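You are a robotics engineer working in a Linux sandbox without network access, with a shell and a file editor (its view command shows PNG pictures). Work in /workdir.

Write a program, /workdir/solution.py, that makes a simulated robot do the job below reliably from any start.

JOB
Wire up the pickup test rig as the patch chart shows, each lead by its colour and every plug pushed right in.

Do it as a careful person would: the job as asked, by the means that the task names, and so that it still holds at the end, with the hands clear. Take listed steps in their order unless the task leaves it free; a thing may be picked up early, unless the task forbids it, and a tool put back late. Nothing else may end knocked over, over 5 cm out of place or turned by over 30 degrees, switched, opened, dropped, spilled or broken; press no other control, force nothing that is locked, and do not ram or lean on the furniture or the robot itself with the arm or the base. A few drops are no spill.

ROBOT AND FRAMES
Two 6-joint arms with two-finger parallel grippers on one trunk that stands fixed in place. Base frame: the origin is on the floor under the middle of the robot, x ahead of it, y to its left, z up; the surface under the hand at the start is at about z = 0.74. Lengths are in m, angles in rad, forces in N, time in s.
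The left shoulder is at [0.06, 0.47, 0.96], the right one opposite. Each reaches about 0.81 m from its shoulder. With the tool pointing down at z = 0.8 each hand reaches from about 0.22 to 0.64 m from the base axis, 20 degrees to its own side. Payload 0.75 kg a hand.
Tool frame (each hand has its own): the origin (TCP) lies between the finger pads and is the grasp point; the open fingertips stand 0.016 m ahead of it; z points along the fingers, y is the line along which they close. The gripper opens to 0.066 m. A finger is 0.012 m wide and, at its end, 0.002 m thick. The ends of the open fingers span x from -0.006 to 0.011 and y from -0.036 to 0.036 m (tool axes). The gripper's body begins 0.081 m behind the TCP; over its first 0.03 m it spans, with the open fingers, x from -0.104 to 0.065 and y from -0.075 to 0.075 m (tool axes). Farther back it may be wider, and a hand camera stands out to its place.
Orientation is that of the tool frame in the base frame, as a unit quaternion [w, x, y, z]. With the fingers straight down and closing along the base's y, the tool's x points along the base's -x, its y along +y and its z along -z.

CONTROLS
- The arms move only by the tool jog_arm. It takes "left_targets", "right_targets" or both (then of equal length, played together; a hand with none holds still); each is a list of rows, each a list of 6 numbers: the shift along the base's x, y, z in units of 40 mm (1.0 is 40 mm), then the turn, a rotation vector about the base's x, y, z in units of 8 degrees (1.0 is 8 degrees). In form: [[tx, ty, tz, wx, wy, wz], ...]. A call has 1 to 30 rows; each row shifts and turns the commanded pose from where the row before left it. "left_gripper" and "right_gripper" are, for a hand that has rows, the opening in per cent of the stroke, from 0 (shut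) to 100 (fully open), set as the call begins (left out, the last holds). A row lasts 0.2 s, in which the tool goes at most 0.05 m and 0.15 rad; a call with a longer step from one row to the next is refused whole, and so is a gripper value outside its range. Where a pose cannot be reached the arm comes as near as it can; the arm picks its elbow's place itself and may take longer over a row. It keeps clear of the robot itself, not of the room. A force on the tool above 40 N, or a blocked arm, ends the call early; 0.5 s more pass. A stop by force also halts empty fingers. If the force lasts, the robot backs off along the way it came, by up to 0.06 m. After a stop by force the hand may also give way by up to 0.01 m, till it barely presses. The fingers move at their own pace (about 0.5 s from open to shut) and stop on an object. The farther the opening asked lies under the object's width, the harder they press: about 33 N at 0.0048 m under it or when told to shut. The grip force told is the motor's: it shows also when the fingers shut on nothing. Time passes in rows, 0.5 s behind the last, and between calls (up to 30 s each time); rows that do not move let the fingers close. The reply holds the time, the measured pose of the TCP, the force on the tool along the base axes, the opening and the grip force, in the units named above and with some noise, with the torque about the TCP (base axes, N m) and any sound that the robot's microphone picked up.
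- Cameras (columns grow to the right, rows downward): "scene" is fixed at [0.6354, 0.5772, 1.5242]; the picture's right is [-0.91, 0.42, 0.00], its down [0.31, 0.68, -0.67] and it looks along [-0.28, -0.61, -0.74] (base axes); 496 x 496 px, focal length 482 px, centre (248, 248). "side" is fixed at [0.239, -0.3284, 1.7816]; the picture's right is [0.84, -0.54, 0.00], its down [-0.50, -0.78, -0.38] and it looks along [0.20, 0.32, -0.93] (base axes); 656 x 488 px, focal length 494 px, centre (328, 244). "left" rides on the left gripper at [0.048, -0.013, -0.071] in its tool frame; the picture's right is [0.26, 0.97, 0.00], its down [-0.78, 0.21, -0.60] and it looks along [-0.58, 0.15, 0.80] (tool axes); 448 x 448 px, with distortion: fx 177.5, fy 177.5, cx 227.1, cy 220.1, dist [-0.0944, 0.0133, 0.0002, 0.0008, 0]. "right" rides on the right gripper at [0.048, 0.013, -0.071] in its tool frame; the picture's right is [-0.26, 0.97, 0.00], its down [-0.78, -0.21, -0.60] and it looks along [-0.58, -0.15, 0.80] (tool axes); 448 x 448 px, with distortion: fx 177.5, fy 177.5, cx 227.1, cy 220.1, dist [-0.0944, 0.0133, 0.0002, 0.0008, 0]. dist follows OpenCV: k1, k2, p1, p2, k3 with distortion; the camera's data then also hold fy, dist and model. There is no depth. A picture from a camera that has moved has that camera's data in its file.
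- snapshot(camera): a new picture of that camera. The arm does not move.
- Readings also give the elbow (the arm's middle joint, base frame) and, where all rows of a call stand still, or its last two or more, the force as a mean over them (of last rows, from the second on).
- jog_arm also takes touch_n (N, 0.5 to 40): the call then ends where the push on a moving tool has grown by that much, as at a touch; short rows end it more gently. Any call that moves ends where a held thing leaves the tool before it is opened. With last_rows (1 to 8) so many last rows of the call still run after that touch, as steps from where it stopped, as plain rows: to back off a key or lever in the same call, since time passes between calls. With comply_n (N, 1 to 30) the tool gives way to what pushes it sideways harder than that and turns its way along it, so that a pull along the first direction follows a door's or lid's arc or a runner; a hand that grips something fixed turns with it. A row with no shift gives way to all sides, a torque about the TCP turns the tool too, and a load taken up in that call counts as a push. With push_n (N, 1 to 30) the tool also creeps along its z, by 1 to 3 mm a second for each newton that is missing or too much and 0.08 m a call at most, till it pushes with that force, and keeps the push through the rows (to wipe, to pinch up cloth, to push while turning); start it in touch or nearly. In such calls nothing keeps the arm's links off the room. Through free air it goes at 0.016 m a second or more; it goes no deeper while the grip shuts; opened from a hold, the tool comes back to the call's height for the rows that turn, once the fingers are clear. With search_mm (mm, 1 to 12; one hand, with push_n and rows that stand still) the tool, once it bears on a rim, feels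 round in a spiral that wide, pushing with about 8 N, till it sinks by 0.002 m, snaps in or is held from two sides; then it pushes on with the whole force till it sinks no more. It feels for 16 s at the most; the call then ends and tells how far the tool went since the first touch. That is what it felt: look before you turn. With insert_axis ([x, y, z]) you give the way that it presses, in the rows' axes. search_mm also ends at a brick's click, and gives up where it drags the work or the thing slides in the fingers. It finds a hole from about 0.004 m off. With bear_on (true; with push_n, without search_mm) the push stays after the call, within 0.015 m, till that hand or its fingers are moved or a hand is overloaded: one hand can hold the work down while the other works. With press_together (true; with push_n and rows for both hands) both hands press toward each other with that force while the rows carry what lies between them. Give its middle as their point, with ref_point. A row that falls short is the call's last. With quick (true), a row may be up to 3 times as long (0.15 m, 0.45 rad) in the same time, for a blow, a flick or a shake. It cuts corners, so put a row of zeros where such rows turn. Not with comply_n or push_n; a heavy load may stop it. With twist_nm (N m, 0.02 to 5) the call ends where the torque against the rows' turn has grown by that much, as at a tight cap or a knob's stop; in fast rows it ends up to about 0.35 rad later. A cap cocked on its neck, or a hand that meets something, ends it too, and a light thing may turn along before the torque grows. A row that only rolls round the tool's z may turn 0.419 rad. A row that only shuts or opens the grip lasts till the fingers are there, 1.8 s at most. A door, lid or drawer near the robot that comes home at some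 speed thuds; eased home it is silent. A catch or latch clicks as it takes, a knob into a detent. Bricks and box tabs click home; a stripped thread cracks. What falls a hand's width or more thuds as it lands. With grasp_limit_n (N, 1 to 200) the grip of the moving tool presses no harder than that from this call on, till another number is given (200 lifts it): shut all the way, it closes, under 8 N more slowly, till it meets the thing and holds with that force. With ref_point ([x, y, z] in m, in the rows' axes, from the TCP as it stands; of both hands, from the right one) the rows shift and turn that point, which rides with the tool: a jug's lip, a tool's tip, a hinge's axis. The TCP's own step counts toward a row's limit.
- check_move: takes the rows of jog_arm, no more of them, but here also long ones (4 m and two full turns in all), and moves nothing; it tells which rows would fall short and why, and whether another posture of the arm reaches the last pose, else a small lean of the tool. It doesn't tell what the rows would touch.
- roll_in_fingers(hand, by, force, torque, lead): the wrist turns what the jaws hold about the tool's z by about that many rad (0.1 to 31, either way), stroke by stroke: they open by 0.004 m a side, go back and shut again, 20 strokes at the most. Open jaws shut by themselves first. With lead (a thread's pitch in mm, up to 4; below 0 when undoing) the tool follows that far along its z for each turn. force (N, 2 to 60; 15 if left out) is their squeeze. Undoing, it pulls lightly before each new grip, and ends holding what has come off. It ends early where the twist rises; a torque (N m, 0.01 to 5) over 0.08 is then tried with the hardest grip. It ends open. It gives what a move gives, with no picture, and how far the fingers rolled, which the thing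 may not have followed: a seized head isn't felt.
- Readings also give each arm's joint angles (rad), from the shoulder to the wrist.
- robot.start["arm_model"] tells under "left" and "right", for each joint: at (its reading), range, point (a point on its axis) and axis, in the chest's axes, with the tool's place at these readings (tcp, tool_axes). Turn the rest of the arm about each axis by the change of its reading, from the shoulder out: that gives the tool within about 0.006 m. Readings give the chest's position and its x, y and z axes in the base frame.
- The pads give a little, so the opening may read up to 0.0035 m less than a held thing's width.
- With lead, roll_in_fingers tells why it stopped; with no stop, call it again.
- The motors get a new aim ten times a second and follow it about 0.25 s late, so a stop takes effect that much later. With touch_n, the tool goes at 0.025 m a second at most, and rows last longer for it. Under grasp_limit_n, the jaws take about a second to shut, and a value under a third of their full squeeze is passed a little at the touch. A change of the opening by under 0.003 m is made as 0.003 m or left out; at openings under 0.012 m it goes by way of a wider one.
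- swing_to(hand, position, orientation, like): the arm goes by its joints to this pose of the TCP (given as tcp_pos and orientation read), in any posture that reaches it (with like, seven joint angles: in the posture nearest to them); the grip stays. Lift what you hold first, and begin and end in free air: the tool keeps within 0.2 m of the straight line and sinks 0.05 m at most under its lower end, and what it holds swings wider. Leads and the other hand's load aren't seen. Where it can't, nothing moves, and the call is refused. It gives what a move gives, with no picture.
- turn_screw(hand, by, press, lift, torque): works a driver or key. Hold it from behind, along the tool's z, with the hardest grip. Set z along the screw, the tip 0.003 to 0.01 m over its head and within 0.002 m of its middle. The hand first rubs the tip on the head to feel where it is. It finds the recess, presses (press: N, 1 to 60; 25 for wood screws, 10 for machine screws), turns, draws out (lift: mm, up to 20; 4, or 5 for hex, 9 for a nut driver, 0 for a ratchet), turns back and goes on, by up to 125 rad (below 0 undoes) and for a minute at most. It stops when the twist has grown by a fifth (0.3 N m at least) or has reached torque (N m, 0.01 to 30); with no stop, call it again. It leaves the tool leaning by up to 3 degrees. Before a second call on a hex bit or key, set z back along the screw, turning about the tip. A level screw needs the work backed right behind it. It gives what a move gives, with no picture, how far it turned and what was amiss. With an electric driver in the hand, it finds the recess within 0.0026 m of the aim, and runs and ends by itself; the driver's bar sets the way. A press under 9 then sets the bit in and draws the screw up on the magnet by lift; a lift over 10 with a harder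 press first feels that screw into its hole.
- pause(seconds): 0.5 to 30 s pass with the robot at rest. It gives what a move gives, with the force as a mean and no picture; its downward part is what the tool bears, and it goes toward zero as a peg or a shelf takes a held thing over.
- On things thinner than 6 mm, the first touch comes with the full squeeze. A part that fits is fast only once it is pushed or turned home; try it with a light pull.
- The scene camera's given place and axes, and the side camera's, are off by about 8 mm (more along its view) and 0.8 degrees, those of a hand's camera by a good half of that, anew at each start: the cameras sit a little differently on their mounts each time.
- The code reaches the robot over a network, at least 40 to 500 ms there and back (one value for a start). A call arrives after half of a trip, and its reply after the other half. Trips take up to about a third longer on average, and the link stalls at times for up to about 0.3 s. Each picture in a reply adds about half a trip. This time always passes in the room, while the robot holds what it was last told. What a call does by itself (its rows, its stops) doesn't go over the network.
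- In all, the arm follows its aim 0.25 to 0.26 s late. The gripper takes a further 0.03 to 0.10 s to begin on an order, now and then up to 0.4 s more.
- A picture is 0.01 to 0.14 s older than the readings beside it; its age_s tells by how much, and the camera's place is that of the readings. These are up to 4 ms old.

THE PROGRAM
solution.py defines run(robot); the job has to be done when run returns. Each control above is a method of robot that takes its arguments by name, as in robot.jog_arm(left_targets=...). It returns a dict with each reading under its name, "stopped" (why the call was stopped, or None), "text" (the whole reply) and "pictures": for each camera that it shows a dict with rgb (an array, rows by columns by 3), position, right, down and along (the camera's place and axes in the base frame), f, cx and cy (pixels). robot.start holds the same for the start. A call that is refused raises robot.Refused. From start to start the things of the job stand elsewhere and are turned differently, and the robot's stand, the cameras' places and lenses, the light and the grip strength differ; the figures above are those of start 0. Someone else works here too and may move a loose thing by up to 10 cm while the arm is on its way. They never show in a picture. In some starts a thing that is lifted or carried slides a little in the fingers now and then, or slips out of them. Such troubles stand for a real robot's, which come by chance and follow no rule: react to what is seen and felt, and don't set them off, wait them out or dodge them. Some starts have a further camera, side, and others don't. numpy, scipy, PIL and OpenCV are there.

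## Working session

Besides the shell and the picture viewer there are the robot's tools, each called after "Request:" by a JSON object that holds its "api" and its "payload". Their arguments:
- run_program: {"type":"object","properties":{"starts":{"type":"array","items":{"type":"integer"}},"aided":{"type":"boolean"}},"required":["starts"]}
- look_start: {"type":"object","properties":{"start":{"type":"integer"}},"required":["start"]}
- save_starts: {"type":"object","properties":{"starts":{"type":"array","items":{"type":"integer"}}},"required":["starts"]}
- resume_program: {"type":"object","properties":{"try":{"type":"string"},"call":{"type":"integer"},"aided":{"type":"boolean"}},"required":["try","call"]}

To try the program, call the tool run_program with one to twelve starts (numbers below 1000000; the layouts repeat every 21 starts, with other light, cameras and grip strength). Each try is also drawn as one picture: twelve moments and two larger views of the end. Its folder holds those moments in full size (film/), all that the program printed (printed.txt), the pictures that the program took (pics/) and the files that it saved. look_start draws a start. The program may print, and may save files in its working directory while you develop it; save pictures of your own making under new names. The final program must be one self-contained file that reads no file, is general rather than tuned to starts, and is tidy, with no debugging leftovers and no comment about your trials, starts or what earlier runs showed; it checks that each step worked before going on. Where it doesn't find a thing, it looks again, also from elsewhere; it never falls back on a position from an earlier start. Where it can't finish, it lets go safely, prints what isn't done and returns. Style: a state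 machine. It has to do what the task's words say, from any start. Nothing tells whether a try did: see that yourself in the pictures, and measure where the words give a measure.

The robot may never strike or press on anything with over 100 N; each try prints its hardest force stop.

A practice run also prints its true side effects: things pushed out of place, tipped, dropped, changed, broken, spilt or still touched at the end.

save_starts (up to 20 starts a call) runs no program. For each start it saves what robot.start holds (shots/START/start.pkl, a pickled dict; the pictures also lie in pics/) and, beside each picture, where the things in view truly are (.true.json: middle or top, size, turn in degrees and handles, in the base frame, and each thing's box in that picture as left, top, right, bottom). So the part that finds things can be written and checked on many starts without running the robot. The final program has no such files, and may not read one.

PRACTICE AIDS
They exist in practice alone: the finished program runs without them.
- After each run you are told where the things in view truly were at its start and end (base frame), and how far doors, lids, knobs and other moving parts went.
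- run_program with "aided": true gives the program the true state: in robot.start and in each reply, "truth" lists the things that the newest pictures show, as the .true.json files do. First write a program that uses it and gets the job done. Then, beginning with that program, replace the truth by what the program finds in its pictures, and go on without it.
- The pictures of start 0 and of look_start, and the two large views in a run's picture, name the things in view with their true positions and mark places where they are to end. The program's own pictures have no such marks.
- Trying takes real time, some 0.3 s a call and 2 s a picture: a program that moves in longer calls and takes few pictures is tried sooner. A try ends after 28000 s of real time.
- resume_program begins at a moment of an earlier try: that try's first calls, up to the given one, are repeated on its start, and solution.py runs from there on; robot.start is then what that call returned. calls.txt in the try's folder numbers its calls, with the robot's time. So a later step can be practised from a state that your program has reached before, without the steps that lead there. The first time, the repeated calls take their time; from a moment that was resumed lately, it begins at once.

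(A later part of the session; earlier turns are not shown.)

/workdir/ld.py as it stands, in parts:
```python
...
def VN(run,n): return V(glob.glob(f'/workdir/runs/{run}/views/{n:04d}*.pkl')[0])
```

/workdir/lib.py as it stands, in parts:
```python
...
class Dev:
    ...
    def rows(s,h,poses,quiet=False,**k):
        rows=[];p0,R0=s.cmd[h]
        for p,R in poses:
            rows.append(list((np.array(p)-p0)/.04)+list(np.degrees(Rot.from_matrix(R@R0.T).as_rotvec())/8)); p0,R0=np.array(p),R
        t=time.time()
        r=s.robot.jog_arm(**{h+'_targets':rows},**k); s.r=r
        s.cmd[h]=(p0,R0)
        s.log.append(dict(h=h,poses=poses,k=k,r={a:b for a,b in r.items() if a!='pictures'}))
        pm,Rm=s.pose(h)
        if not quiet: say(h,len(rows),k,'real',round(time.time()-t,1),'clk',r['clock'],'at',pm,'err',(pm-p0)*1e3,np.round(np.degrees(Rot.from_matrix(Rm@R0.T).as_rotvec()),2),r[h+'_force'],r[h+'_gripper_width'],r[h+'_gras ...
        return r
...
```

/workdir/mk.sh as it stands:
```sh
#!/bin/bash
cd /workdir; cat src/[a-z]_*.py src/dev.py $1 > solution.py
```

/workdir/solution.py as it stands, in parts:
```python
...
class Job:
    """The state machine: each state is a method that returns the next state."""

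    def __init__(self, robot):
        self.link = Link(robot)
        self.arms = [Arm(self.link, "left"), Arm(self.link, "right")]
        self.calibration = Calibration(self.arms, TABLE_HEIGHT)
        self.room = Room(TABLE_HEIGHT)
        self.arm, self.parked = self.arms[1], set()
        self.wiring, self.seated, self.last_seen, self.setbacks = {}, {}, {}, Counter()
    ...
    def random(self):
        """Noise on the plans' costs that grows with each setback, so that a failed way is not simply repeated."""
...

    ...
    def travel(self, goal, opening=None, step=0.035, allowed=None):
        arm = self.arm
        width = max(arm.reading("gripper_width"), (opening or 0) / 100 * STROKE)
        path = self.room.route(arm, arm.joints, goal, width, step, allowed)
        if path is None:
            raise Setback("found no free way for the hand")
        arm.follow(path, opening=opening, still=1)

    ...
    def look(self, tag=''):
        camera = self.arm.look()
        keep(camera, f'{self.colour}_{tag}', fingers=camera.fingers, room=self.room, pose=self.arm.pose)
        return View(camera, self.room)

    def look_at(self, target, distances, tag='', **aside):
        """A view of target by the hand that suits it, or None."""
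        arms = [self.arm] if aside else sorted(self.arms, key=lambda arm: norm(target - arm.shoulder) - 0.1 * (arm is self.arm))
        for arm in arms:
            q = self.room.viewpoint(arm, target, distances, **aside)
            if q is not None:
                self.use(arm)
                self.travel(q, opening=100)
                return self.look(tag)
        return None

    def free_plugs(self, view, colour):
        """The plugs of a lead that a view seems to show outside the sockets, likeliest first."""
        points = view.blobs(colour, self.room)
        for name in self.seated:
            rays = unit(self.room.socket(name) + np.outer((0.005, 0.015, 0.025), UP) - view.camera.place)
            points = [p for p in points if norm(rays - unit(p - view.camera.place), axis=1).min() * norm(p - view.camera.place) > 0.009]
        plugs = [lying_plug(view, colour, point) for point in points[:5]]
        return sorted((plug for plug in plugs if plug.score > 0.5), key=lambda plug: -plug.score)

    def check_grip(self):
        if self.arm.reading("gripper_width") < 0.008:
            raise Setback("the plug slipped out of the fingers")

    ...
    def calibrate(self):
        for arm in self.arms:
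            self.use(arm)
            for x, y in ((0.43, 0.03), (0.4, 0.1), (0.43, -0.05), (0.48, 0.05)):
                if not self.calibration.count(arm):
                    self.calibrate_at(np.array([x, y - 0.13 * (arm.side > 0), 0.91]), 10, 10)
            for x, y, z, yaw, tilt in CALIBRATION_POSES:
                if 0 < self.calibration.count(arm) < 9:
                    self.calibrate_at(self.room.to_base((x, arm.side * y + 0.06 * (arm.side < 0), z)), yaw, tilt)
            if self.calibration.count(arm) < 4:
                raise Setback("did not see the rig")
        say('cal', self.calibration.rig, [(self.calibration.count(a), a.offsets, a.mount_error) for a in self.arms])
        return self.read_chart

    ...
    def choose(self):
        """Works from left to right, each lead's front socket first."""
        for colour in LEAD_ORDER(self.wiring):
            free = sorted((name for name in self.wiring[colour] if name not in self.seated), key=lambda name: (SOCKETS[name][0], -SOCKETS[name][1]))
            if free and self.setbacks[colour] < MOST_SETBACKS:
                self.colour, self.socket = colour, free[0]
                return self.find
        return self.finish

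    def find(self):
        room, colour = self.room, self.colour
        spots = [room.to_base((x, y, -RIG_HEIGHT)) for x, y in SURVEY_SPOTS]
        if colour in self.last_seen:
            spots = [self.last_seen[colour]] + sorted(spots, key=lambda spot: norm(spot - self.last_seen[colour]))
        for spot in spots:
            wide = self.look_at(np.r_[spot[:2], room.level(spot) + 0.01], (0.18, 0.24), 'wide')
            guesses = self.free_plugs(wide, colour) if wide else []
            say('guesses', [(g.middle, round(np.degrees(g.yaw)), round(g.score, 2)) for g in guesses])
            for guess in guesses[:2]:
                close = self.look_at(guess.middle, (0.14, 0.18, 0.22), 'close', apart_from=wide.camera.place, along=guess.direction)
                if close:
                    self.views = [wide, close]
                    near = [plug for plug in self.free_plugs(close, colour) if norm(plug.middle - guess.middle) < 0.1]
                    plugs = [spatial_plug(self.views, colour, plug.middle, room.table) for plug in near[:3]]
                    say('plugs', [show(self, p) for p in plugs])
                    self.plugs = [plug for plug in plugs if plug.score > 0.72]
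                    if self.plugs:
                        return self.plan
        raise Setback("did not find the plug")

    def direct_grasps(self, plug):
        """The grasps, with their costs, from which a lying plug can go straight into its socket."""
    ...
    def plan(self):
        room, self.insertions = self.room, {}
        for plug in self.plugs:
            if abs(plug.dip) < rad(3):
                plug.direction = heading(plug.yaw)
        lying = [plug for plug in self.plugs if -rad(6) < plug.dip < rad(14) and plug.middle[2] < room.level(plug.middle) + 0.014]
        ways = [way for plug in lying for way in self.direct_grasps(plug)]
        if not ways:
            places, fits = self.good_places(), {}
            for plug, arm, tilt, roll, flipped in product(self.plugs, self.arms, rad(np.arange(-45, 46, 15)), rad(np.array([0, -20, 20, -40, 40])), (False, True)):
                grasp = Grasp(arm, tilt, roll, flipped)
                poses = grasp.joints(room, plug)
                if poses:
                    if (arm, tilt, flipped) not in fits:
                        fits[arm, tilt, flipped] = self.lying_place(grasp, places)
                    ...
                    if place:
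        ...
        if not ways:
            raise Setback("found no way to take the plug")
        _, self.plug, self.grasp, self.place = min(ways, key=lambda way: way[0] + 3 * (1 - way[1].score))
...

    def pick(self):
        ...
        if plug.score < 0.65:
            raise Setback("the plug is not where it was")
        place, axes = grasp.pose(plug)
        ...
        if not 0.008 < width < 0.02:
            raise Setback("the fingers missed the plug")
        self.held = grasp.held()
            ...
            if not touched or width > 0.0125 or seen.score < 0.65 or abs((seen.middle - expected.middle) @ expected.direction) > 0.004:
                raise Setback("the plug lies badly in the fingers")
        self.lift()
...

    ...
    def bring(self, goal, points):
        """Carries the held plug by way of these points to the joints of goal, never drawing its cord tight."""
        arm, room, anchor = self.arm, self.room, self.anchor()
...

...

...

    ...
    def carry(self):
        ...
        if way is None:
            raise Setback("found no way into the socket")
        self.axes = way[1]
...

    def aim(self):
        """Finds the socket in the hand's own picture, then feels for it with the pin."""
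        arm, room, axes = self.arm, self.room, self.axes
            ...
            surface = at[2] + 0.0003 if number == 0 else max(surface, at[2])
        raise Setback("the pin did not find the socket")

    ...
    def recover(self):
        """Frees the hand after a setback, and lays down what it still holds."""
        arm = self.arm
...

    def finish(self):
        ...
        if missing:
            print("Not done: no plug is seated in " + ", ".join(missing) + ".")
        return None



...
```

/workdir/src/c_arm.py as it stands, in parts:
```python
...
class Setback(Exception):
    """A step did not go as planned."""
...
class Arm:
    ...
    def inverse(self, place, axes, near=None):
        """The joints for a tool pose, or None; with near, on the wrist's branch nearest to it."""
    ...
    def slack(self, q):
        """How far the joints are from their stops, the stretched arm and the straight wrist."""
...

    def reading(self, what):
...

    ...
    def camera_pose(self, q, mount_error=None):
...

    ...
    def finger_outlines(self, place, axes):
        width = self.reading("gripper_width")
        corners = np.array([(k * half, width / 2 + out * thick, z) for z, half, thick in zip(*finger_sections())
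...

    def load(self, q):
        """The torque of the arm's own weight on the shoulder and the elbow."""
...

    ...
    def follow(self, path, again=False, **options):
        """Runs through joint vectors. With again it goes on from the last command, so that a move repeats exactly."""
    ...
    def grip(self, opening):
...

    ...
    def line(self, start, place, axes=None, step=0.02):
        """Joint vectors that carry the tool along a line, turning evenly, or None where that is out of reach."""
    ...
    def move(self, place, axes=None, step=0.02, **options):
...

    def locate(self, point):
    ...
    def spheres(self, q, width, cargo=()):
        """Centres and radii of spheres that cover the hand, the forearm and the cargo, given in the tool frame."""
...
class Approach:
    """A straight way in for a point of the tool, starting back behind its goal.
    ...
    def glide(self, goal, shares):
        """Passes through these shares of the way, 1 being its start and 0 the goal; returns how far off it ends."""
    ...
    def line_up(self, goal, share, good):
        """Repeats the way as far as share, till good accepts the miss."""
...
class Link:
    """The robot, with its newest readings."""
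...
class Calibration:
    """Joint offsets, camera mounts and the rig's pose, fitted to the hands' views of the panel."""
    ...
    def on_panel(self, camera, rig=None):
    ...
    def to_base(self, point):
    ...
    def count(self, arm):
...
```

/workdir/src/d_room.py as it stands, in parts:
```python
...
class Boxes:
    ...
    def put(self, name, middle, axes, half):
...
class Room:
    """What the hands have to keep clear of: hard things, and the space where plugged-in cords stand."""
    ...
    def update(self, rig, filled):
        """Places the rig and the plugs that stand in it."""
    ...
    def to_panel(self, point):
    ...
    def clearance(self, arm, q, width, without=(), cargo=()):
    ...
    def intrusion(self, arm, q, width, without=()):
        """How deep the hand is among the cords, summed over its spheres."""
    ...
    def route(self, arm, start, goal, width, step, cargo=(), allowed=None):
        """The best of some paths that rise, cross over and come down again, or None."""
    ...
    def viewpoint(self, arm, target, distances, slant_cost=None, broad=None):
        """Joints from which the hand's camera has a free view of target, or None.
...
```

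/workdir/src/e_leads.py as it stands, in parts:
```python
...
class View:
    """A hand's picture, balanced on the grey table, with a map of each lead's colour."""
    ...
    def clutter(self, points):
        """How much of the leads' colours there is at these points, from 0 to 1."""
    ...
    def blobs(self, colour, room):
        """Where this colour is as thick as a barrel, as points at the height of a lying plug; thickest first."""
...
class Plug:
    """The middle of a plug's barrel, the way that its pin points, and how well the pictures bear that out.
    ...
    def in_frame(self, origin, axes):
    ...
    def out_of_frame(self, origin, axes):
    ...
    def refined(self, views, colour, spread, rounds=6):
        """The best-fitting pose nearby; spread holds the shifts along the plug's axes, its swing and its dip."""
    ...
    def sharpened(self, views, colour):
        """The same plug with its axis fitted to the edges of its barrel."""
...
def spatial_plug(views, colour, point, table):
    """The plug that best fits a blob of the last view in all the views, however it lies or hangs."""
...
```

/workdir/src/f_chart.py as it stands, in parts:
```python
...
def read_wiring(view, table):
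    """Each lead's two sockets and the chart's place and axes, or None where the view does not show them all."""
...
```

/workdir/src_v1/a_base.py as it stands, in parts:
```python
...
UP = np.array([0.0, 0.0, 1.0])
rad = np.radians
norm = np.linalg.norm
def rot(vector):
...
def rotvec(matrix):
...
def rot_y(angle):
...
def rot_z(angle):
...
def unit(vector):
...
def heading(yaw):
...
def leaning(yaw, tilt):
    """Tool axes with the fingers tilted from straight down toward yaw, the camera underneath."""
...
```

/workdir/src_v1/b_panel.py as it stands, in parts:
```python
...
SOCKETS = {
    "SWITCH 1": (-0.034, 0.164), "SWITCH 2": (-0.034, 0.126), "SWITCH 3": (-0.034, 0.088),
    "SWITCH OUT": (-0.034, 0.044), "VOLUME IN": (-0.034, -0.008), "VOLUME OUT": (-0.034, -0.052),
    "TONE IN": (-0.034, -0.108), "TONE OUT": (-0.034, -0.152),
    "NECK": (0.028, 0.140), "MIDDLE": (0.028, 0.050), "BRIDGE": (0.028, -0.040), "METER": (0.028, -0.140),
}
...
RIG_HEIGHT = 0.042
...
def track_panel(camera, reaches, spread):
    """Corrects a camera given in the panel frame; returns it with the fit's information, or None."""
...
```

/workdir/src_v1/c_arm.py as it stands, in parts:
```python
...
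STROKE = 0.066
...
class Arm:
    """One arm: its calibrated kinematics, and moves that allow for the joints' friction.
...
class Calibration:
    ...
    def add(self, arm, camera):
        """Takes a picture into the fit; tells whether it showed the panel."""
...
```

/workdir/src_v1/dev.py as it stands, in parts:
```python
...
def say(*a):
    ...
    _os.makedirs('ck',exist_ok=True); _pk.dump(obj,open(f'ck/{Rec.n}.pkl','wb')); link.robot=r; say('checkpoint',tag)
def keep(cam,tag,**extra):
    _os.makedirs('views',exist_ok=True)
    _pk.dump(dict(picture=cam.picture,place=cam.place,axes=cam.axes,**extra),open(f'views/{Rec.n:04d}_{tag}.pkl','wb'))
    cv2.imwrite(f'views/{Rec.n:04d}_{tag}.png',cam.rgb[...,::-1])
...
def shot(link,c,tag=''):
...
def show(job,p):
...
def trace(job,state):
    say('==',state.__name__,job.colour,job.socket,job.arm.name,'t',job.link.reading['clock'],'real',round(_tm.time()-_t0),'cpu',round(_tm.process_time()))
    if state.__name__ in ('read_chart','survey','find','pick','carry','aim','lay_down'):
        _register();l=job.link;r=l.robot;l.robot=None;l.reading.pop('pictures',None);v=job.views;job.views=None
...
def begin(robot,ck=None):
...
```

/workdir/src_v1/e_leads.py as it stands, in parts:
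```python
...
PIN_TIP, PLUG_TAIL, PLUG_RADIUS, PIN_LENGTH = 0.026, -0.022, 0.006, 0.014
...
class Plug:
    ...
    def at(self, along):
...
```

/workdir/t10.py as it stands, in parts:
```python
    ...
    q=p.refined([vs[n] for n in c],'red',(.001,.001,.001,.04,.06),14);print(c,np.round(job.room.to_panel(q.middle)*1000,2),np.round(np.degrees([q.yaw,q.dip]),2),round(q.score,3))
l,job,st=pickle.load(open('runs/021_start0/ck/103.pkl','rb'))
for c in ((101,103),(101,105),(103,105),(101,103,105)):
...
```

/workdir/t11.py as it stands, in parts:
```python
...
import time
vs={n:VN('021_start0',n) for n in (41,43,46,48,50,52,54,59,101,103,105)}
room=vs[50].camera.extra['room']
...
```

```bash
cd /workdir && cat > src/g_plans.py <<'E'
# ---------------------------------------------------------------- plans

GRIP_ALONG = -0.0015
PICK_OPENING, RELEASE_OPENING = 38, 32
DIRECT_TILTS = rad(np.array([42, 47, 37, 52, 32, 27]))
ROLLS = rad(np.array(sorted(range(-165, 181, 15), key=abs)))
CORD_REACH = 0.19
HOVER = 0.02


class Grasp:
    """How a hand takes a plug: with the fingers tilted toward its pin, and the camera on the pin's side unless flipped."""

    def __init__(self, arm, tilt, flipped=False):
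        self.arm, self.tilt = arm, tilt
        self.turn = rot_y(tilt) @ rot_z(np.pi * flipped)
        self.point = (0.016 + 0.006 * abs(np.tan(tilt)) - 0.006 / np.cos(tilt)) * UP
        self.held = Plug(self.point - GRIP_ALONG * self.turn[0], self.turn[0], across=self.turn[1])

    def pose(self, plug):
        axes = plug.axes @ self.turn
        return plug.at(GRIP_ALONG) - axes @ self.point, axes

    def joints(self, room, plug):
        """The joints at the grasp and before it, or None where the hand does not get there."""
        place, axes = self.pose(plug)
        if axes[2, 2] > -0.3:
            return None
        low, high = (self.arm.inverse(place + shift, axes) for shift in (0.003 * UP, 0.005 * UP - 0.03 * axes[:, 2]))
        if min(self.arm.slack(low), self.arm.slack(high)) < 0.05 or abs(low - high).max() > 0.7:
            return None
        if any(room.clearance(self.arm, q, PICK_OPENING / 100 * STROKE) < 0.001 for q in (low, high)):
            return None
        return low, high

    def options(self, room, plug):
        """The plug, rolled to each side from which this grasp gets at it, with the joints there."""
        for roll in ROLLS:
            rolled = plug.rolled(roll)
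            poses = self.joints(room, rolled)
            if poses:
                yield rolled, poses[0]


def upright(held, yaw):
    """Tool axes that point the held plug straight down, the fingers toward yaw."""
    axes = leaning(yaw, np.arctan2(held.direction[0], held.direction[2]))
    return rot(np.cross(axes @ held.direction, -UP)) @ axes


def way_round(room, start, end):
    """Points that lead a trailing cord from start round the rig's corner to end, which lies in front of it."""
    (x, y, _), height = room.to_panel(start), room.to_panel(end)[2]
    side, points = np.sign(y), []
    if x > -0.02:
        points.append((x - 0.08, side * max(abs(y), 0.29)))
    if x > -0.13 and abs(y) > 0.15:
        points.append((-0.16, side * 0.26))
    return [np.maximum(point, (0.27, -1, 0)) for point in [room.to_base((*point, height)) for point in points] + [end]]


class Planner:
    """Rates the ways of bringing a plug to one socket; anchor is the socket that its other end is in, if any."""

    def __init__(self, room, arms, socket, anchor, noise):
        self.room, self.arms, self.socket, self.anchor, self.noise = room, arms, socket, anchor, noise
        self.cord_root = None if anchor is None else room.socket(anchor) + 0.034 * UP
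        grasps = [Grasp(arm, tilt) for tilt, arm in product(DIRECT_TILTS, arms)]
        ways = [(grasp, self.insertion(grasp.arm, grasp.held)) for grasp in grasps]
        self.direct_grasps = [(grasp, way[0] + 3 * abs(grasp.tilt - DIRECT_TILTS[0])) for grasp, way in ways if way]

    def insertion(self, arm, held):
        """The cost and the tool axes of the best way to put a held plug into the socket, or None."""
        room, socket, ways, width = self.room, self.socket, [], RELEASE_OPENING / 100 * STROKE
        for turn in rad(np.arange(-90, 121, 7.5)):
            axes = upright(held, room.yaw + turn)
            place = room.socket(socket) - axes @ held.at(PIN_TIP)
            poses = [arm.inverse(place + shift, axes) for shift in (-PIN_LENGTH * UP, HOVER * UP, -0.04 * axes[:, 2])]
            if min(map(arm.slack, poses)) < 0.06 or np.ptp(poses, axis=0).max() > 0.8:
                continue
            if any(room.clearance(arm, q, width, [socket]) < 0.001 for q in poses):
                continue
            seated = poses[0]
            beside = room.clearance(arm, seated, width, ["rig", socket])
            cost = (0.3 * abs(turn) + 2 * max(0.6 - seated[4], 0) + 2 * max(1.1 - seated[2], 0) + 60 * max(0.012 - beside, 0)
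                    + 2 * max(0.3 - arm.slack(seated), 0) + 4 * room.intrusion(arm, seated, width, [socket]))
            ways.append((cost + self.noise(), axes))
        return min(ways, key=lambda way: way[0]) if ways else None

    def grasp_cost(self, grasp, plug, q, view):
        """How awkward, tight and crowded a grasp is."""
        room, arm, width = self.room, grasp.arm, PICK_OPENING / 100 * STROKE
        place, axes = grasp.pose(plug)
        fingers = np.array(list(product((-0.006, 0, 0.006), (-0.016, -0.012, 0.012, 0.016), [0.013])))
        cost = (0.5 * np.arccos(-axes[2, 2]) + 0.5 * abs(plug.axes[2, 1]) + 2 * max(0.3 - arm.slack(q), 0)
                + 60 * max(0.012 - room.clearance(arm, q, width, ["table", "rig"]), 0)
                + 4 * room.intrusion(arm, q, width, [self.anchor]) + 4 * view.clutter(place + fingers @ axes.T))
        if self.anchor:
            t = np.linspace(0.15, 0.9, 12)[:, None]
            handles = (plug.at(PLUG_TAIL), plug.at(PLUG_TAIL - 0.1), self.cord_root + 0.1 * UP, self.cord_root)
            cord = sum(weight * t ** k * (1 - t) ** (3 - k) * handle for k, (weight, handle) in enumerate(zip((1, 3, 3, 1), handles)))
            centres, radii = arm.spheres(q, width)
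            cost += 8 * np.maximum(radii + 0.004 - norm(cord[:, None] - centres, axis=2), 0).max(1).sum()
        return cost + 3 * (1 - plug.score) + self.noise()

    def direct_ways(self, plug, view):
        """Cost, grasp and rolled plug for each way that leads straight into the socket."""
        return [(cost + self.grasp_cost(grasp, rolled, q, view), grasp, rolled, None)
                for grasp, cost in self.direct_grasps for rolled, q in grasp.options(self.room, plug)]

    def takeable(self, plug):
        return any(any(grasp.options(self.room, plug)) for grasp, _ in self.direct_grasps[:6])

    def resting_places(self):
        """Poses in front of the rig in which to leave a plug so that it can be taken for the socket; best first."""
        room, places = self.room, []
        for x, y in product((-0.145, -0.165), np.arange(-0.27, 0.3, 0.03)):
            if self.anchor:
                tip = room.to_base((x, y, 0.002 - RIG_HEIGHT))
                outward = (tip - self.cord_root) * (1, 1, 0)
                for dip in rad(np.array([50, 30, 10])) if 0.1 < norm(outward) < 0.17 else ():
                    direction = np.cos(dip) * unit(outward) - np.sin(dip) * UP
                    cost = 10 * norm(outward) - dip + 2 * (y - SOCKETS[self.anchor][1])
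                    places.append((cost, Plug(tip - PIN_TIP * direction + 0.003 * UP, direction)))
            else:
                for way in (1, -1):
                    plug = Plug(room.to_base((x - 0.01, y, PLUG_RADIUS - RIG_HEIGHT)), heading(room.yaw + way * rad(85)))
                    places.append((3 * abs(y - SOCKETS[self.socket][1]) + abs(x), plug))
        places = [(cost + self.noise(), plug) for cost, plug in places if min(plug.at(PIN_TIP)[0], plug.at(-0.05)[0]) > 0.25]
        places = [plug for _, plug in sorted(places, key=lambda place: place[0]) if self.takeable(plug)]
        sure = [all(self.takeable(Plug(plug.middle, rot_z(turn) @ plug.direction)) for turn in (-0.3, 0.3)) for plug in places]
        return [plug for wanted in (True, False) for plug, good in zip(places, sure) if good == wanted]

    def rest_for(self, grasp, places):
        """The first of these places that a grasp can reach, with its rank, or None."""
        for rank, place in enumerate(places):
            for rolled, _ in grasp.options(self.room, place):
                return rank, rolled
        return None

    def indirect_ways(self, plugs, view):
        """Cost, grasp, rolled plug and resting place for each way of moving a plug to where it can be taken better."""
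        places, ways = self.resting_places(), []
        for arm, tilt, flipped in product(self.arms, rad(np.arange(-45, 46, 15)), (False, True)):
            grasp = Grasp(arm, tilt, flipped)
            options = [option for plug in plugs for option in grasp.options(self.room, plug)]
            rest = options and self.rest_for(grasp, places)
            for rolled, q in options if rest else ():
                ways.append((self.grasp_cost(grasp, rolled, q, view) + 0.08 * rest[0] + 0.3 * abs(tilt), grasp, rolled, rest[1]))
        return ways


E
cat > src/h_job.py <<'E'
# ---------------------------------------------------------------- the job

TABLE_HEIGHT = 0.74
CALIBRATION_POSES = ((-0.07, -0.05, 0.11, 0, 0), (-0.08, 0.03, 0.09, 0, 35), (-0.05, 0, 0.09, 75, 35), (-0.04, -0.1, 0.09, -25, 30),
                     (-0.05, -0.08, 0.1, 110, 5), (-0.05, -0.1, 0.1, -70, 0), (-0.05, -0.02, 0.08, 40, 15))
CHART_POSES = ((-0.04, 0, 0.15, 0, 72), (-0.04, -0.08, 0.15, 15, 72), (-0.08, 0.05, 0.18, -10, 68), (-0.04, -0.12, 0.17, -5, 75),
               (-0.04, 0.08, 0.17, 15, 75), (0.02, 0, 0.17, 0, 70))
SURVEY_SPOTS = ((-0.05, 0.31), (-0.05, -0.31), (0.13, 0.32), (0.13, -0.32), (-0.17, 0.1), (-0.17, -0.1),
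                (0, 0.1), (0, -0.1), (-0.15, 0.42), (-0.15, -0.42), (0.05, 0.48), (0.05, -0.48))
PECKS = np.array([(0, 0), (1.4, 0), (-1.4, 0), (0.5, 1.2), (-0.5, -1.2), (2.8, 0), (-2.8, 0), (-1.2, 1.2), (1.2, -1.2),
                  (2.2, 1.2), (-2.2, -1.2), (4.2, 0), (-4.2, 0)]) / 1000
ROCKS = rad(np.array([2.5, -2.5, 5, -5, 7.5, -7.5]))
MOST_ATTEMPTS, MOST_SETBACKS = 12, 60


class Job:
    """The state machine: each state is a method that returns the next state."""

    def __init__(self, robot):
        self.link = Link(robot)
        self.arms = [Arm(self.link, "left"), Arm(self.link, "right")]
        self.calibration = Calibration(self.arms, TABLE_HEIGHT)
        self.room = Room(TABLE_HEIGHT)
        self.generator = np.random.default_rng(0)
        self.arm, self.parked, self.setbacks = self.arms[1], set(), 0
        self.wiring, self.seated, self.last_seen, self.attempts = {}, {}, {}, Counter()
        self.colour = self.socket = self.planner = None
        self.views = self.plugs = self.plug = self.grasp = self.rest = None
        self.held = self.axes = self.tip = self.hole = self.snapped = None

    def run(self, state):
        while state:
            trace(self, state)
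            try:
                state = state()
            except (Setback, self.link.robot.Refused) as setback:
                say('SETBACK', self.colour, setback)
                self.setbacks += 1
                state = self.recover if self.setbacks < MOST_SETBACKS else None

    # ---- helpers

    def noise(self):
        """Noise for the plans' costs that grows with each attempt, so that a failed way is not simply repeated."""
        return min(0.3 * (self.attempts[self.socket] - 1), 1.0) * self.generator.random()

    def travel(self, goal, opening=None, step=0.035, allowed=None):
        arm = self.arm
        width = max(arm.reading("gripper_width"), (opening or 0) / 100 * STROKE)
        cargo = [(*self.held.at(along), 0.003) for along in (0.01, PIN_TIP - 0.003)] if self.held else ()
        path = self.room.route(arm, arm.joints, goal, width, step, cargo, allowed)
        if path is None:
            raise Setback("found no free way for the hand")
        arm.follow(path, opening=opening, still=1)

    def park(self):
        arm = self.arm
        if arm not in self.parked:
            self.travel(arm.inverse(np.array([0.3, -0.42 * arm.side, 1.03]), leaning(0, 0)), step=0.045)
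            self.parked.add(arm)

    def use(self, arm):
        if arm is not self.arm:
            self.park()
        self.arm = arm
        self.parked.discard(arm)

    def look(self, tag=''):
        camera = self.arm.look()
        keep(camera, f'{self.colour}_{tag}', fingers=camera.fingers, room=self.room, pose=self.arm.pose)
        return View(camera, self.room)

    def look_at(self, target, distances, tag='', arms=None, **wishes):
        """A view of target by the hand that suits it, or None."""
        for arm in arms or sorted(self.arms, key=lambda arm: norm(target - arm.shoulder) - 0.12 * (arm is self.arm)):
            q = self.room.viewpoint(arm, target, distances, **wishes)
            if q is not None:
                self.use(arm)
                self.travel(q, opening=100)
                return self.look(tag)
        return None

    def look_across(self, plug, sight, arm, distances, tag=''):
        """A view of a plug that tells how far along the line of sight it is, or None."""
        def slant_cost(slant):
            return 5 * max(0.7 - abs(np.cross(slant, sight) @ plug.direction), 0) + 0.5 * (1 - slant[2])

        return self.look_at(plug.middle, distances, tag, [arm], slant_cost=slant_cost)

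    def free_plugs(self, view, colour):
        """The plugs of a lead that a view seems to show outside the sockets, likeliest first."""
        points, eye = view.blobs(colour, self.room), view.camera.place
        for name in self.seated:
            if self.seated[name] == colour:
                rays = unit(self.room.socket(name) + np.outer((0.005, 0.015, 0.025), UP) - eye)
                points = [point for point in points if norm(rays - unit(point - eye), axis=1).min() * norm(point - eye) > 0.009]
        plugs = []
        for plug in sorted((lying_plug(view, colour, point) for point in points[:5]), key=lambda plug: -plug.score):
            if plug.score > 0.5 and all(norm(plug.middle - other.middle) > 0.01 for other in plugs):
                plugs.append(plug)
        return plugs

    def check_grip(self):
        if self.arm.reading("gripper_width") < 0.008:
            raise Setback("the plug slipped out of the fingers")

    def lift(self):
        arm = self.arm
        place, axes = arm.pose
        for shift in (0.035 * UP, 0.03 * UP - 0.02 * axes[:, 2], 0.015 * UP):
            path = arm.line(arm.joints, place + shift, step=0.012)
            if path:
                arm.follow(path)
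                return

    def withdraw(self):
        """Draws the open fingers back from the plug that they have let go."""
        arm = self.arm
        place, axes = arm.pose
        for shift in (0.012 * UP - 0.045 * axes[:, 2], -0.035 * axes[:, 2], 0.03 * UP - 0.02 * axes[:, 2], 0.04 * UP):
            path = arm.line(arm.joints, place + shift, step=0.012)
            if path:
                arm.follow(path, still=1)
                return

    def bring(self, goal, points):
        """Carries the held plug by way of these points to the joints of goal, never drawing its cord tight."""
        arm, room, root = self.arm, self.room, self.planner.cord_root
        stops, axes = [goal], arm.forward(goal)[1]
        for point in points[::-1]:
            turns = [rot_z(k * np.pi / 12) @ each for k in range(24) for each in (axes, arm.pose[1])]
            poses = [arm.inverse(point - turned @ self.held.middle, turned) for turned in turns]
            poses = [q for q in poses if arm.slack(q) > 0.1 and room.clearance(arm, q, 0.012) > 0.012]
            if poses:
                here = arm.joints
                stops.insert(0, min(poses, key=lambda q: norm(q - stops[0]) ** 2 + 0.5 * norm(q - here) ** 2))

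        def span(q):
            return norm(self.held.out_of_frame(*arm.forward(q)).at(PLUG_TAIL) - root)

        limit = None if root is None else max(CORD_REACH, span(arm.joints) + 0.005)
        for q in stops:
            self.travel(q, step=0.025, allowed=limit and (lambda q: span(q) < limit))
            self.check_grip()
            self.last_seen[self.colour] = arm.locate(self.held.middle)

    # ---- states

    def start(self):
        for arm in self.arms:
            self.arm = arm
            self.park()
        return self.calibrate

    def calibrate(self):
        for arm in self.arms:
            self.use(arm)
            for x, y in ((0.43, 0.03), (0.4, 0.1), (0.43, -0.05), (0.48, 0.05)):
                if not self.calibration.count(arm):
                    self.calibrate_at(np.array([x, y - 0.13 * (arm.side > 0), 0.91]), 10, 10)
            for x, y, z, yaw, tilt in CALIBRATION_POSES:
                if 0 < self.calibration.count(arm) < 9:
                    self.calibrate_at(self.room.to_base((x, arm.side * y + 0.06 * (arm.side < 0), z)), yaw, tilt)
            if self.calibration.count(arm) < 4:
                raise Setback("did not see the rig")
        say('cal', self.calibration.rig, [(self.calibration.count(a), a.offsets, a.mount_error) for a in self.arms])
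        return self.read_chart

    def calibrate_at(self, place, yaw, tilt):
        arm = self.arm
        q = arm.inverse(place, leaning(arm.side * rad(yaw), rad(tilt)))
        if arm.slack(q) > 0.05:
            self.travel(q)
            if self.calibration.add(arm, arm.look()):
                self.room.update(self.calibration.rig, self.seated)

    def read_chart(self):
        room = self.room
        for arm, (x, y, z, yaw, tilt) in product(self.arms[::-1], CHART_POSES):
            q = arm.inverse(room.origin + (x, y, z), leaning(rad(yaw), rad(tilt)))
            if arm.slack(q) > 0.05 and room.clearance(arm, q, STROKE) > 0.015:
                self.use(arm)
                self.travel(q)
                chart = read_wiring(self.look('chart'), room.table)
                say('chart', chart)
                if chart:
                    self.wiring, place, axes = chart
                    room.hard.put("chart", place - axes @ (0.008, 0, 0.02), axes, (0.155, 0.215, 0.025))
                    return self.survey
        raise Setback("could not read the chart")

    def survey(self):
        scores = Counter()
        for x, y in sorted(SURVEY_SPOTS[:4], key=lambda spot: spot[1]):
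            view = self.look_at(self.room.to_base((x, y, -RIG_HEIGHT)), (0.24,), 'survey')
            for colour in self.wiring if view else ():
                for plug in self.free_plugs(view, colour)[:1]:
                    score = plug.score - norm(plug.middle - view.camera.place)
                    if score > scores[colour]:
                        scores[colour], self.last_seen[colour] = score, plug.middle
        say('survey', self.last_seen, {k: round(float(v), 2) for k, v in scores.items()})
        return self.choose

    def choose(self):
        """Works from left to right, each lead's front socket first."""
        for colour in sorted(self.wiring, key=lambda colour: -max(SOCKETS[name][1] for name in self.wiring[colour])):
            ends = sorted(self.wiring[colour], key=lambda name: (SOCKETS[name][0], -SOCKETS[name][1]))
            free = [name for name in ends if name not in self.seated]
            if free and self.attempts[free[0]] < MOST_ATTEMPTS:
                self.colour, self.socket = colour, free[0]
                self.attempts[self.socket] += 1
                anchor = next((name for name in ends if name in self.seated), None)
                self.planner = Planner(self.room, self.arms, self.socket, anchor, self.noise)
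                return self.find
        return self.finish

    def find(self):
        room, colour, anchor = self.room, self.colour, self.planner.anchor
        spots = [room.to_base((x, y, -RIG_HEIGHT)) for x, y in SURVEY_SPOTS]
        if anchor:
            spots = [room.socket(anchor) + room.axes @ (x, y, 0) for x, y in product((-0.07, 0.04, -0.15), (-0.05, 0.08, -0.15))]
        if colour in self.last_seen:
            spots = [self.last_seen[colour]] + sorted(spots, key=lambda spot: norm(spot - self.last_seen[colour]))
        for number, spot in enumerate(spots):
            broad = room.axes[:, 1] if anchor and number % 3 < 2 else None
            wide = self.look_at(np.r_[spot[:2], room.level(spot) + 0.01], (0.23,) if anchor else (0.17, 0.23), 'wide', broad=broad)
            guesses = self.free_plugs(wide, colour) if wide else []
            say('guesses', [show(self, g) for g in guesses])
            self.views, self.plugs = [wide], [plug for plug in guesses if plug.score > 0.88]
            if self.plugs and not anchor and self.attempts[self.socket] == 1:
                return self.plan
            for guess in guesses[:2]:
                close = self.look_across(guess, unit(wide.camera.place - guess.middle), wide.camera.arm, (0.14, 0.18, 0.22), 'close')
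                if close:
                    self.views = [wide, close]
                    near = [plug for plug in self.free_plugs(close, colour) if norm(plug.middle - guess.middle) < 0.1]
                    plugs = [spatial_plug(self.views, colour, plug.middle, room.table) for plug in near[:3]]
                    self.plugs = [plug.sharpened(self.views, colour) for plug in plugs if plug.score > 0.72]
                    say('plugs', [show(self, p) for p in plugs], [show(self, p) for p in self.plugs])
                    if self.plugs:
                        return self.plan
        raise Setback("did not find the plug")

    def plan(self):
        """Takes the best way; of two loose plugs, that whose partner will end up on the side that is still free."""
        plugs, view, ways = self.plugs, self.views[-1], []
        for plug in plugs:
            penalty = 0.3 * any(np.cross(plug.direction, other.middle - plug.middle)[2] < -0.015 for other in plugs)
            ways += [(cost + penalty, *rest) for cost, *rest in self.planner.direct_ways(plug, view)]
        if not ways or min(way[0] for way in ways) > 3:
            ways += [(cost + 2.5, *rest) for cost, *rest in self.planner.indirect_ways(plugs, view)]
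        if not ways:
            raise Setback("found no way to take the plug")
        cost, self.grasp, self.plug, self.rest = min(ways, key=lambda way: way[0] + 0.15 * (way[1].arm is not self.arm))
        self.last_seen[self.colour] = self.plug.middle
        say('plan', len(ways), round(cost, 2), show(self, self.plug), self.grasp.arm.name, 'tilt', round(np.degrees(self.grasp.tilt)), 'z', self.grasp.pose(self.plug)[1][:, 2], 'rest', self.rest and show(self, self.rest))
        return self.measure

    def measure(self):
        """Fixes the plug's pose from the side and from just before the grasp."""
        grasp, plug, colour, arm = self.grasp, self.plug, self.colour, self.grasp.arm
        before = grasp.joints(self.room, plug)[1]
        sight = unit(arm.camera_pose(before)[0] - plug.middle)

        def suits(view):
            offset = view.camera.place - plug.middle
            return view.camera.arm is arm and norm(offset) < 0.19 and abs(np.cross(unit(offset), sight) @ plug.direction) > 0.5

        views = [view for view in self.views if suits(view)]
        if not views:
            view = self.look_across(plug, sight, arm, (0.125, 0.15, 0.18), 'side')
            views = [view] if view else self.views
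        self.use(arm)
        self.travel(before, opening=70)
        views = views + [self.look('before')]
        rough = plug.refined(views, colour, (0.004, 0.004, 0.003, 0.1, 0.1), 9)
        self.plug = rough.sharpened(views, colour).sharpened(views, colour)
        say('measure', show(self, rough), show(self, self.plug), 'shift', np.round((self.plug.middle - plug.middle) @ plug.axes * 1000, 1), 'base', [round(abs(np.cross(unit(v.camera.place - plug.middle), sight) @ plug.direction), 2) for v in views[:-1]])
        if rough.score < 0.7 or not grasp.joints(self.room, self.plug):
            raise Setback("the plug is not where it was")
        return self.pick

    def pick(self):
        arm, grasp, plug = self.arm, self.grasp, self.plug
        axes = grasp.pose(plug)[1]
        goal = plug.at(GRIP_ALONG)
        arm.follow([], still=1, opening=PICK_OPENING)
        approach = Approach(arm, axes, grasp.point, -0.018 * axes[:, 2])
        approach.line_up(goal, 0.35, lambda miss: (abs(miss @ plug.axes) < (0.002, 0.002, 0.001)).all())
        miss = approach.glide(goal, (0.23, 0.11, 0))
        width = arm.grip(0)
        say('width', width, arm.reading('grasp_force'), 'passes', approach.passes, 'miss', np.round(miss @ plug.axes * 1000, 1))
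        if not 0.008 < width < 0.02:
            raise Setback("the fingers missed the plug")
        held = plug.in_frame(*arm.pose)
        self.held = Plug(held.middle * (1, 0, 1), unit(held.direction * (1, 0, 1)), across=held.axes[:, 1])
        if not self.rest:
            seen = self.held.out_of_frame(*arm.pose).refined([self.look('shut')], self.colour, (0.002, 0.0005, 0, 0, 0)).in_frame(*arm.pose)
            shift = (seen.middle - self.held.middle) @ self.held.axes
            say('held', np.round(self.held.middle * 1000, 1), round(np.degrees(np.arctan2(*self.held.direction[::-2])), 1), round(seen.score, 2), 'shift', np.round(shift * 1000, 1))
            if width > 0.0125 or seen.score < 0.6 or abs((seen.middle - grasp.held.middle) @ seen.direction) > 0.005:
                raise Setback("the plug lies badly in the fingers")
            self.held.middle += shift[0] * self.held.direction
        self.lift()
        self.check_grip()
        return self.lay_down if self.rest else self.carry

    def lay_down(self):
        arm, room = self.arm, self.room
        place, axes = self.grasp.pose(self.rest)
        points = [] if self.planner.anchor else way_round(room, arm.pose[0], self.rest.middle + 0.07 * UP)[:-1]
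        self.bring(self.grasp.joints(room, self.rest)[1], points)
        arm.move(place + 0.003 * UP, axes, 0.006)
        self.held = None
        arm.grip(PICK_OPENING)
        self.last_seen[self.colour] = self.rest.middle
        self.withdraw()
        return self.choose

    def carry(self):
        arm, room = self.arm, self.room
        way = self.planner.insertion(arm, self.held)
        if way is None:
            raise Setback("found no way into the socket")
        self.axes, self.tip = way[1], self.held.at(PIN_TIP) + arm.pin_error
        hover = arm.inverse(room.socket(self.socket) + HOVER * UP - self.axes @ self.tip, self.axes)
        say('way', round(way[0], 2), 'yaw', round(np.degrees(np.arctan2(self.axes[1, 2], self.axes[0, 2]) - room.yaw)), np.round(hover, 2))
        front = room.to_base((-0.15, SOCKETS[self.socket][1] - 0.02, 0.035))
        self.bring(hover, [] if self.planner.anchor else way_round(room, arm.pose[0], front))
        return self.aim

    def aim(self):
        """Finds the socket in the hand's own picture, then feels for it with the pin."""
        arm, room, axes, tip = self.arm, self.room, self.axes, self.tip
        view = self.look('hover')
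        camera = view.camera
        found = track_panel(self.calibration.on_panel(camera), (8, 4), (0.0015, 0.004))
        hole = room.socket(self.socket)
        if found:
            hole = camera.place + camera.axes @ found[0].axes.T @ (np.r_[SOCKETS[self.socket], 0] - found[0].place)
        seen = self.held.out_of_frame(*arm.pose).refined([view], self.colour, (0.002, 0.0005, 0, 0, 0)).in_frame(*arm.pose)
        say('hole', bool(found), np.round((hole - room.socket(self.socket)) * 1000, 1), 'plug', round(seen.score, 2), np.round((seen.middle - self.held.middle) @ self.held.axes * 1000, 1), arm.reading('gripper_width'))
        forward = unit(axes[:, 2] * (1, 1, 0))
        frame = np.c_[forward, np.cross(UP, forward), UP]
        approach, tried = Approach(arm, axes, tip, 0.016 * UP), []
        for offset in PECKS:
            target = hole + frame[:, :2] @ offset
            if any(norm((target - other)[:2]) < 0.0006 for other in tried):
                continue
            goal = target - 0.005 * UP
            miss = approach.line_up(goal, 0.48, lambda miss: (abs(miss @ frame) < (0.0008, 0.0006, 0.0015)).all())
            tried.append(target - miss)
            approach.glide(goal, (0.38, 0.28, 0.19, 0.09, 0))
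            depths = [hole[2] - arm.locate(tip)[2]]
            if 0.002 < depths[0] < 0.004:
                approach.glide(goal, (-0.08, -0.16))
                depths.append(hole[2] - arm.locate(tip)[2])
            say('peck', offset * 1000, approach.passes, 'miss', np.round(miss @ frame * 1000, 1), 'depths', np.round(np.array(depths) * 1000, 1), 'at', np.round((arm.locate(tip) - hole) @ frame * 1000, 1))
            self.check_grip()
            if depths[-1] > 0.004:
                self.hole = np.r_[arm.locate(tip)[:2], hole[2]]
                say('PINERR', arm.name, np.round((self.hole - hole) @ frame * 1000, 1), 'learnt', np.round(arm.pin_error @ axes.T @ frame * 1000, 1))
                arm.pin_error += 0.3 * np.clip((hole - self.hole) @ axes, -0.002, 0.002)
                return self.push
        raise Setback("the pin did not find the socket")

    def push(self):
        """Presses harder while the plug stands; where it binds on its way in, rocks it upright first."""
        arm, axes, tip, hole = self.arm, self.axes, self.tip, self.hole
        snaps, rocks = self.link.snaps, list(ROCKS)
        force, trim, depth = 3, np.zeros(6), hole[2] - arm.locate(tip)[2]

        def press(force, lead):
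            point = hole - depth * UP
            level, lower = (arm.inverse(point - k * UP - axes @ tip, axes, arm.aim) for k in (0, lead))
            if level is None or lower is None:
                raise Setback("the push was out of reach")
            arm.press(lower + trim, point, force)
            say('push', force, 'at', np.round((arm.locate(tip) - hole) * 1000, 1), 'rot', np.round(np.degrees(rotvec(arm.pose[1] @ self.axes.T)), 1), arm.reading('force'), self.link.snaps - snaps)
            return hole[2] - arm.locate(tip)[2]

        for _ in range(30):
            before, depth = depth, press(force, 0.0015)
            self.check_grip()
            trim += 0.5 * (arm.inverse(hole - depth * UP - axes @ tip, axes, arm.aim) - arm.joints)
            if self.link.snaps > snaps or force > 22 or depth > 0.017:
                break
            if depth - before > 0.0008:
                force += 0.5
            elif depth < 0.0075 and force > 6 and rocks:
                axes = rot(rocks.pop(0) * self.axes[:, 1]) @ self.axes
            else:
                force += 3.5
        self.snapped = self.link.snaps > snaps
        if self.snapped:
            press(force + 1, 0)
        press(0, 0)
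        if not self.snapped and depth < 0.009:
            raise Setback("the plug did not go in")
        return self.release

    def release(self):
        arm, room = self.arm, self.room
        self.held = None
        arm.grip(RELEASE_OPENING)
        self.withdraw()
        plug = Plug(room.socket(self.socket) + 0.012 * UP, -UP, across=self.axes[:, 1])
        plug = plug.refined([self.look('seated')], self.colour, (0.003, 0.001, 0, 0, 0))
        proud = plug.middle[2] - room.origin[2] - 0.012
        say('SEATED', self.socket, self.snapped, round(proud * 1000, 1), round(plug.score, 2))
        shot(self.link, 'scene')
        clear = plug.score > 0.8
        if not ((clear and proud < 0.0012) or (self.snapped and not (clear and proud > 0.003))):
            self.last_seen[self.colour] = plug.middle
            raise Setback("the plug is not right in")
        self.seated[self.socket] = self.colour
        room.update(self.calibration.rig, self.seated)
        self.last_seen[self.colour] = room.to_base((-0.09, SOCKETS[self.socket][1] - 0.04, 0))
        return self.choose

    def recover(self):
        """Frees the hand after a setback, and lays down what it still holds."""
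        arm, held = self.arm, self.held
        if held and 0.003 < arm.reading("gripper_width") < 0.02 and self.attempts[self.socket] < MOST_ATTEMPTS:
            self.attempts[self.socket] += 1
            self.lift()
            rest = self.planner.rest_for(self.grasp, self.planner.resting_places())
            if rest:
                self.rest = rest[1]
                return self.lay_down
        self.held = None
        arm.grip(PICK_OPENING)
        self.withdraw()
        return self.choose if self.wiring else self.calibrate

    def finish(self):
        self.park()
        missing = [name for name in SOCKETS if name not in self.seated]
        if missing:
            print("Not done: no plug is seated in " + ", ".join(missing) + ".")
        return None
E
python3 - <<'E'
p='/workdir/src/dev.py';s=open(p).read()
s=s.replace("('read_chart','survey','find','pick','carry','aim','lay_down')","('read_chart','survey','choose','carry','aim','lay_down','finish')")
s=s.replace("def keep(cam,tag,**extra):\n","def keep(cam,tag,**extra):\n    extra['armname']=cam.arm.name\n")
s=s.replace("'cpu',round(_tm.process_time()))","'cpu',round(_tm.process_time()),_tm.strftime('%H:%M:%S'))")
open(p,'w').write(s)
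E
cat > t12.py <<'E'
from ld import *
import time
l,job,st=pickle.load(open('runs/021_start0/ck/103.pkl','rb'))
v=VN('021_start0',103);room=job.room;room.hard.put('chart',np.array([.7631,-.0584,.8829])-rot_y(-CHART_LEAN)@(.008,0,.02),rot_y(-CHART_LEAN),(.155,.215,.025))
t=time.time();P=Planner(room,job.arms,'NECK','SWITCH 1',lambda:0);print(time.time()-t,[(g.arm.name,round(np.degrees(g.tilt)),round(c,2)) for g,c in P.direct_grasps])
for m,yaw,dip in (((-109.7,63.5,-19),-161,54),((-128,208,-34),115,12),((-180,160,-36),180,0),((-150,100,-36),-150,0),((-150,100,-30),-150,25),((0,80,24),-90,80),((0,60,6),-90,0),((-105,100,-16),-130,70),((0,250,-25),90,35)):
    d=np.cos(rad(dip))*heading(room.yaw+rad(yaw))-np.sin(rad(dip))*UP;p=Plug(room.to_base(np.array(m)/1e3),d,.95)
    t=time.time();W=sorted(P.direct_ways(p,v),key=lambda w:w[0]);print(m,yaw,dip,len(W),round(time.time()-t,2),[(round(w[0],2),w[1].arm.name,round(np.degrees(w[1].tilt)),w[1].pose(w[2])[1][:,2].round(2)) for w in W[:2]])
    if not W:
        t=time.time();W=sorted(P.indirect_ways([p],v),key=lambda w:w[0]);print('   ind',len(W),round(time.time()-t,2),[(round(w[0],2),w[1].arm.name,round(np.degrees(w[1].tilt)),room.to_panel(w[3].middle),w[3].direction) for w in W[:1]])
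E
python3 t12.py
```

```text
0.10973715782165527 [('left', 42, np.float64(2.58)), ('right', 42, np.float64(1.19)), ('left', 47, np.float64(2.93)), ('right', 47, np.float64(1.55)), ('left', 37, np.float64(3.75)), ('right', 37, np.float64(1.39)), ('left', 52, np.float64(2.65)), ('right', 52, np.float64(2.0)), ('right', 32, np.float64(1.71))]
(-109.7, 63.5, -19) -161 54 12 0.08 [(np.float64(1.55), 'right', 42, array([ 0.26, -0.08, -0.96])), (np.float64(1.79), 'right', 37, array([ 0.34, -0.05, -0.94]))]
(-128, 208, -34) 115 12 0 0.03 []
   ind 14 0.75 [(np.float64(0.25), 'left', 0, array([-0.1284,  0.1521, -0.0171]), array([-0.6133, -0.1923, -0.766 ]))]
(-180, 160, -36) 180 0 0 0.02 []
   ind 8 0.66 [(np.float64(0.15), 'left', 0, array([-0.1284,  0.1521, -0.0171]), array([-0.6133, -0.1923, -0.766 ]))]
(-150, 100, -36) -150 0 0 0.02 []
   ind 11 0.99 [(np.float64(0.15), 'left', 0, array([-0.1284,  0.1521, -0.0171]), array([-0.6133, -0.1923, -0.766 ]))]
(-150, 100, -30) -150 25 15 0.05 [(np.float64(2.33), 'right', 32, array([-0.09, -0.08, -0.99])), (np.float64(2.49), 'right', 32, array([-0.24,  0.08, -0.97]))]
(0, 80, 24) -90 80 74 0.12 [(np.float64(1.96), 'right', 42, array([-0.11,  0.61, -0.79])), (np.float64(2.16), 'right', 37, array([-0.12,  0.67, -0.73]))]
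(0, 60, 6) -90 0 3 0.03 [(np.float64(3.15), 'left', 42, array([ 0.12, -0.66, -0.74])), (np.float64(3.84), 'left', 47, array([ 0.13, -0.72, -0.68]))]
(-105, 100, -16) -130 70 16 0.06 [(np.float64(1.77), 'right', 42, array([ 0.59, -0.03, -0.81])), (np.float64(2.02), 'right', 37, array([ 0.65,  0.  , -0.76]))]
(0, 250, -25) 90 35 19 0.05 [(np.float64(2.8), 'left', 42, array([-0.02,  0.12, -0.99])), (np.float64(2.95), 'left', 52, array([-0.05,  0.29, -0.96]))]
```

```bash
cd /workdir && python3 - <<'E'
p='src/h_job.py';s=open(p).read()
s=s.replace('''        if not ways or min(way[0] for way in ways) > 3:
            ways += [(cost + 2.5, *rest) for cost, *rest in self.planner.indirect_ways(plugs, view)]''','''        detour = 2.5 + min((cost for _, cost in self.planner.direct_grasps), default=0)
        if all(way[0] > detour for way in ways):
            ways += [(cost + detour, *rest) for cost, *rest in self.planner.indirect_ways(plugs, view)]''')
open(p,'w').write(s)
E
cat > e.py <<'E'
LIMIT=600
STOP=lambda job,state: job.setbacks>=3
def run(robot): begin(robot)
E
./mk.sh e.py
```

```text
(no output)
```

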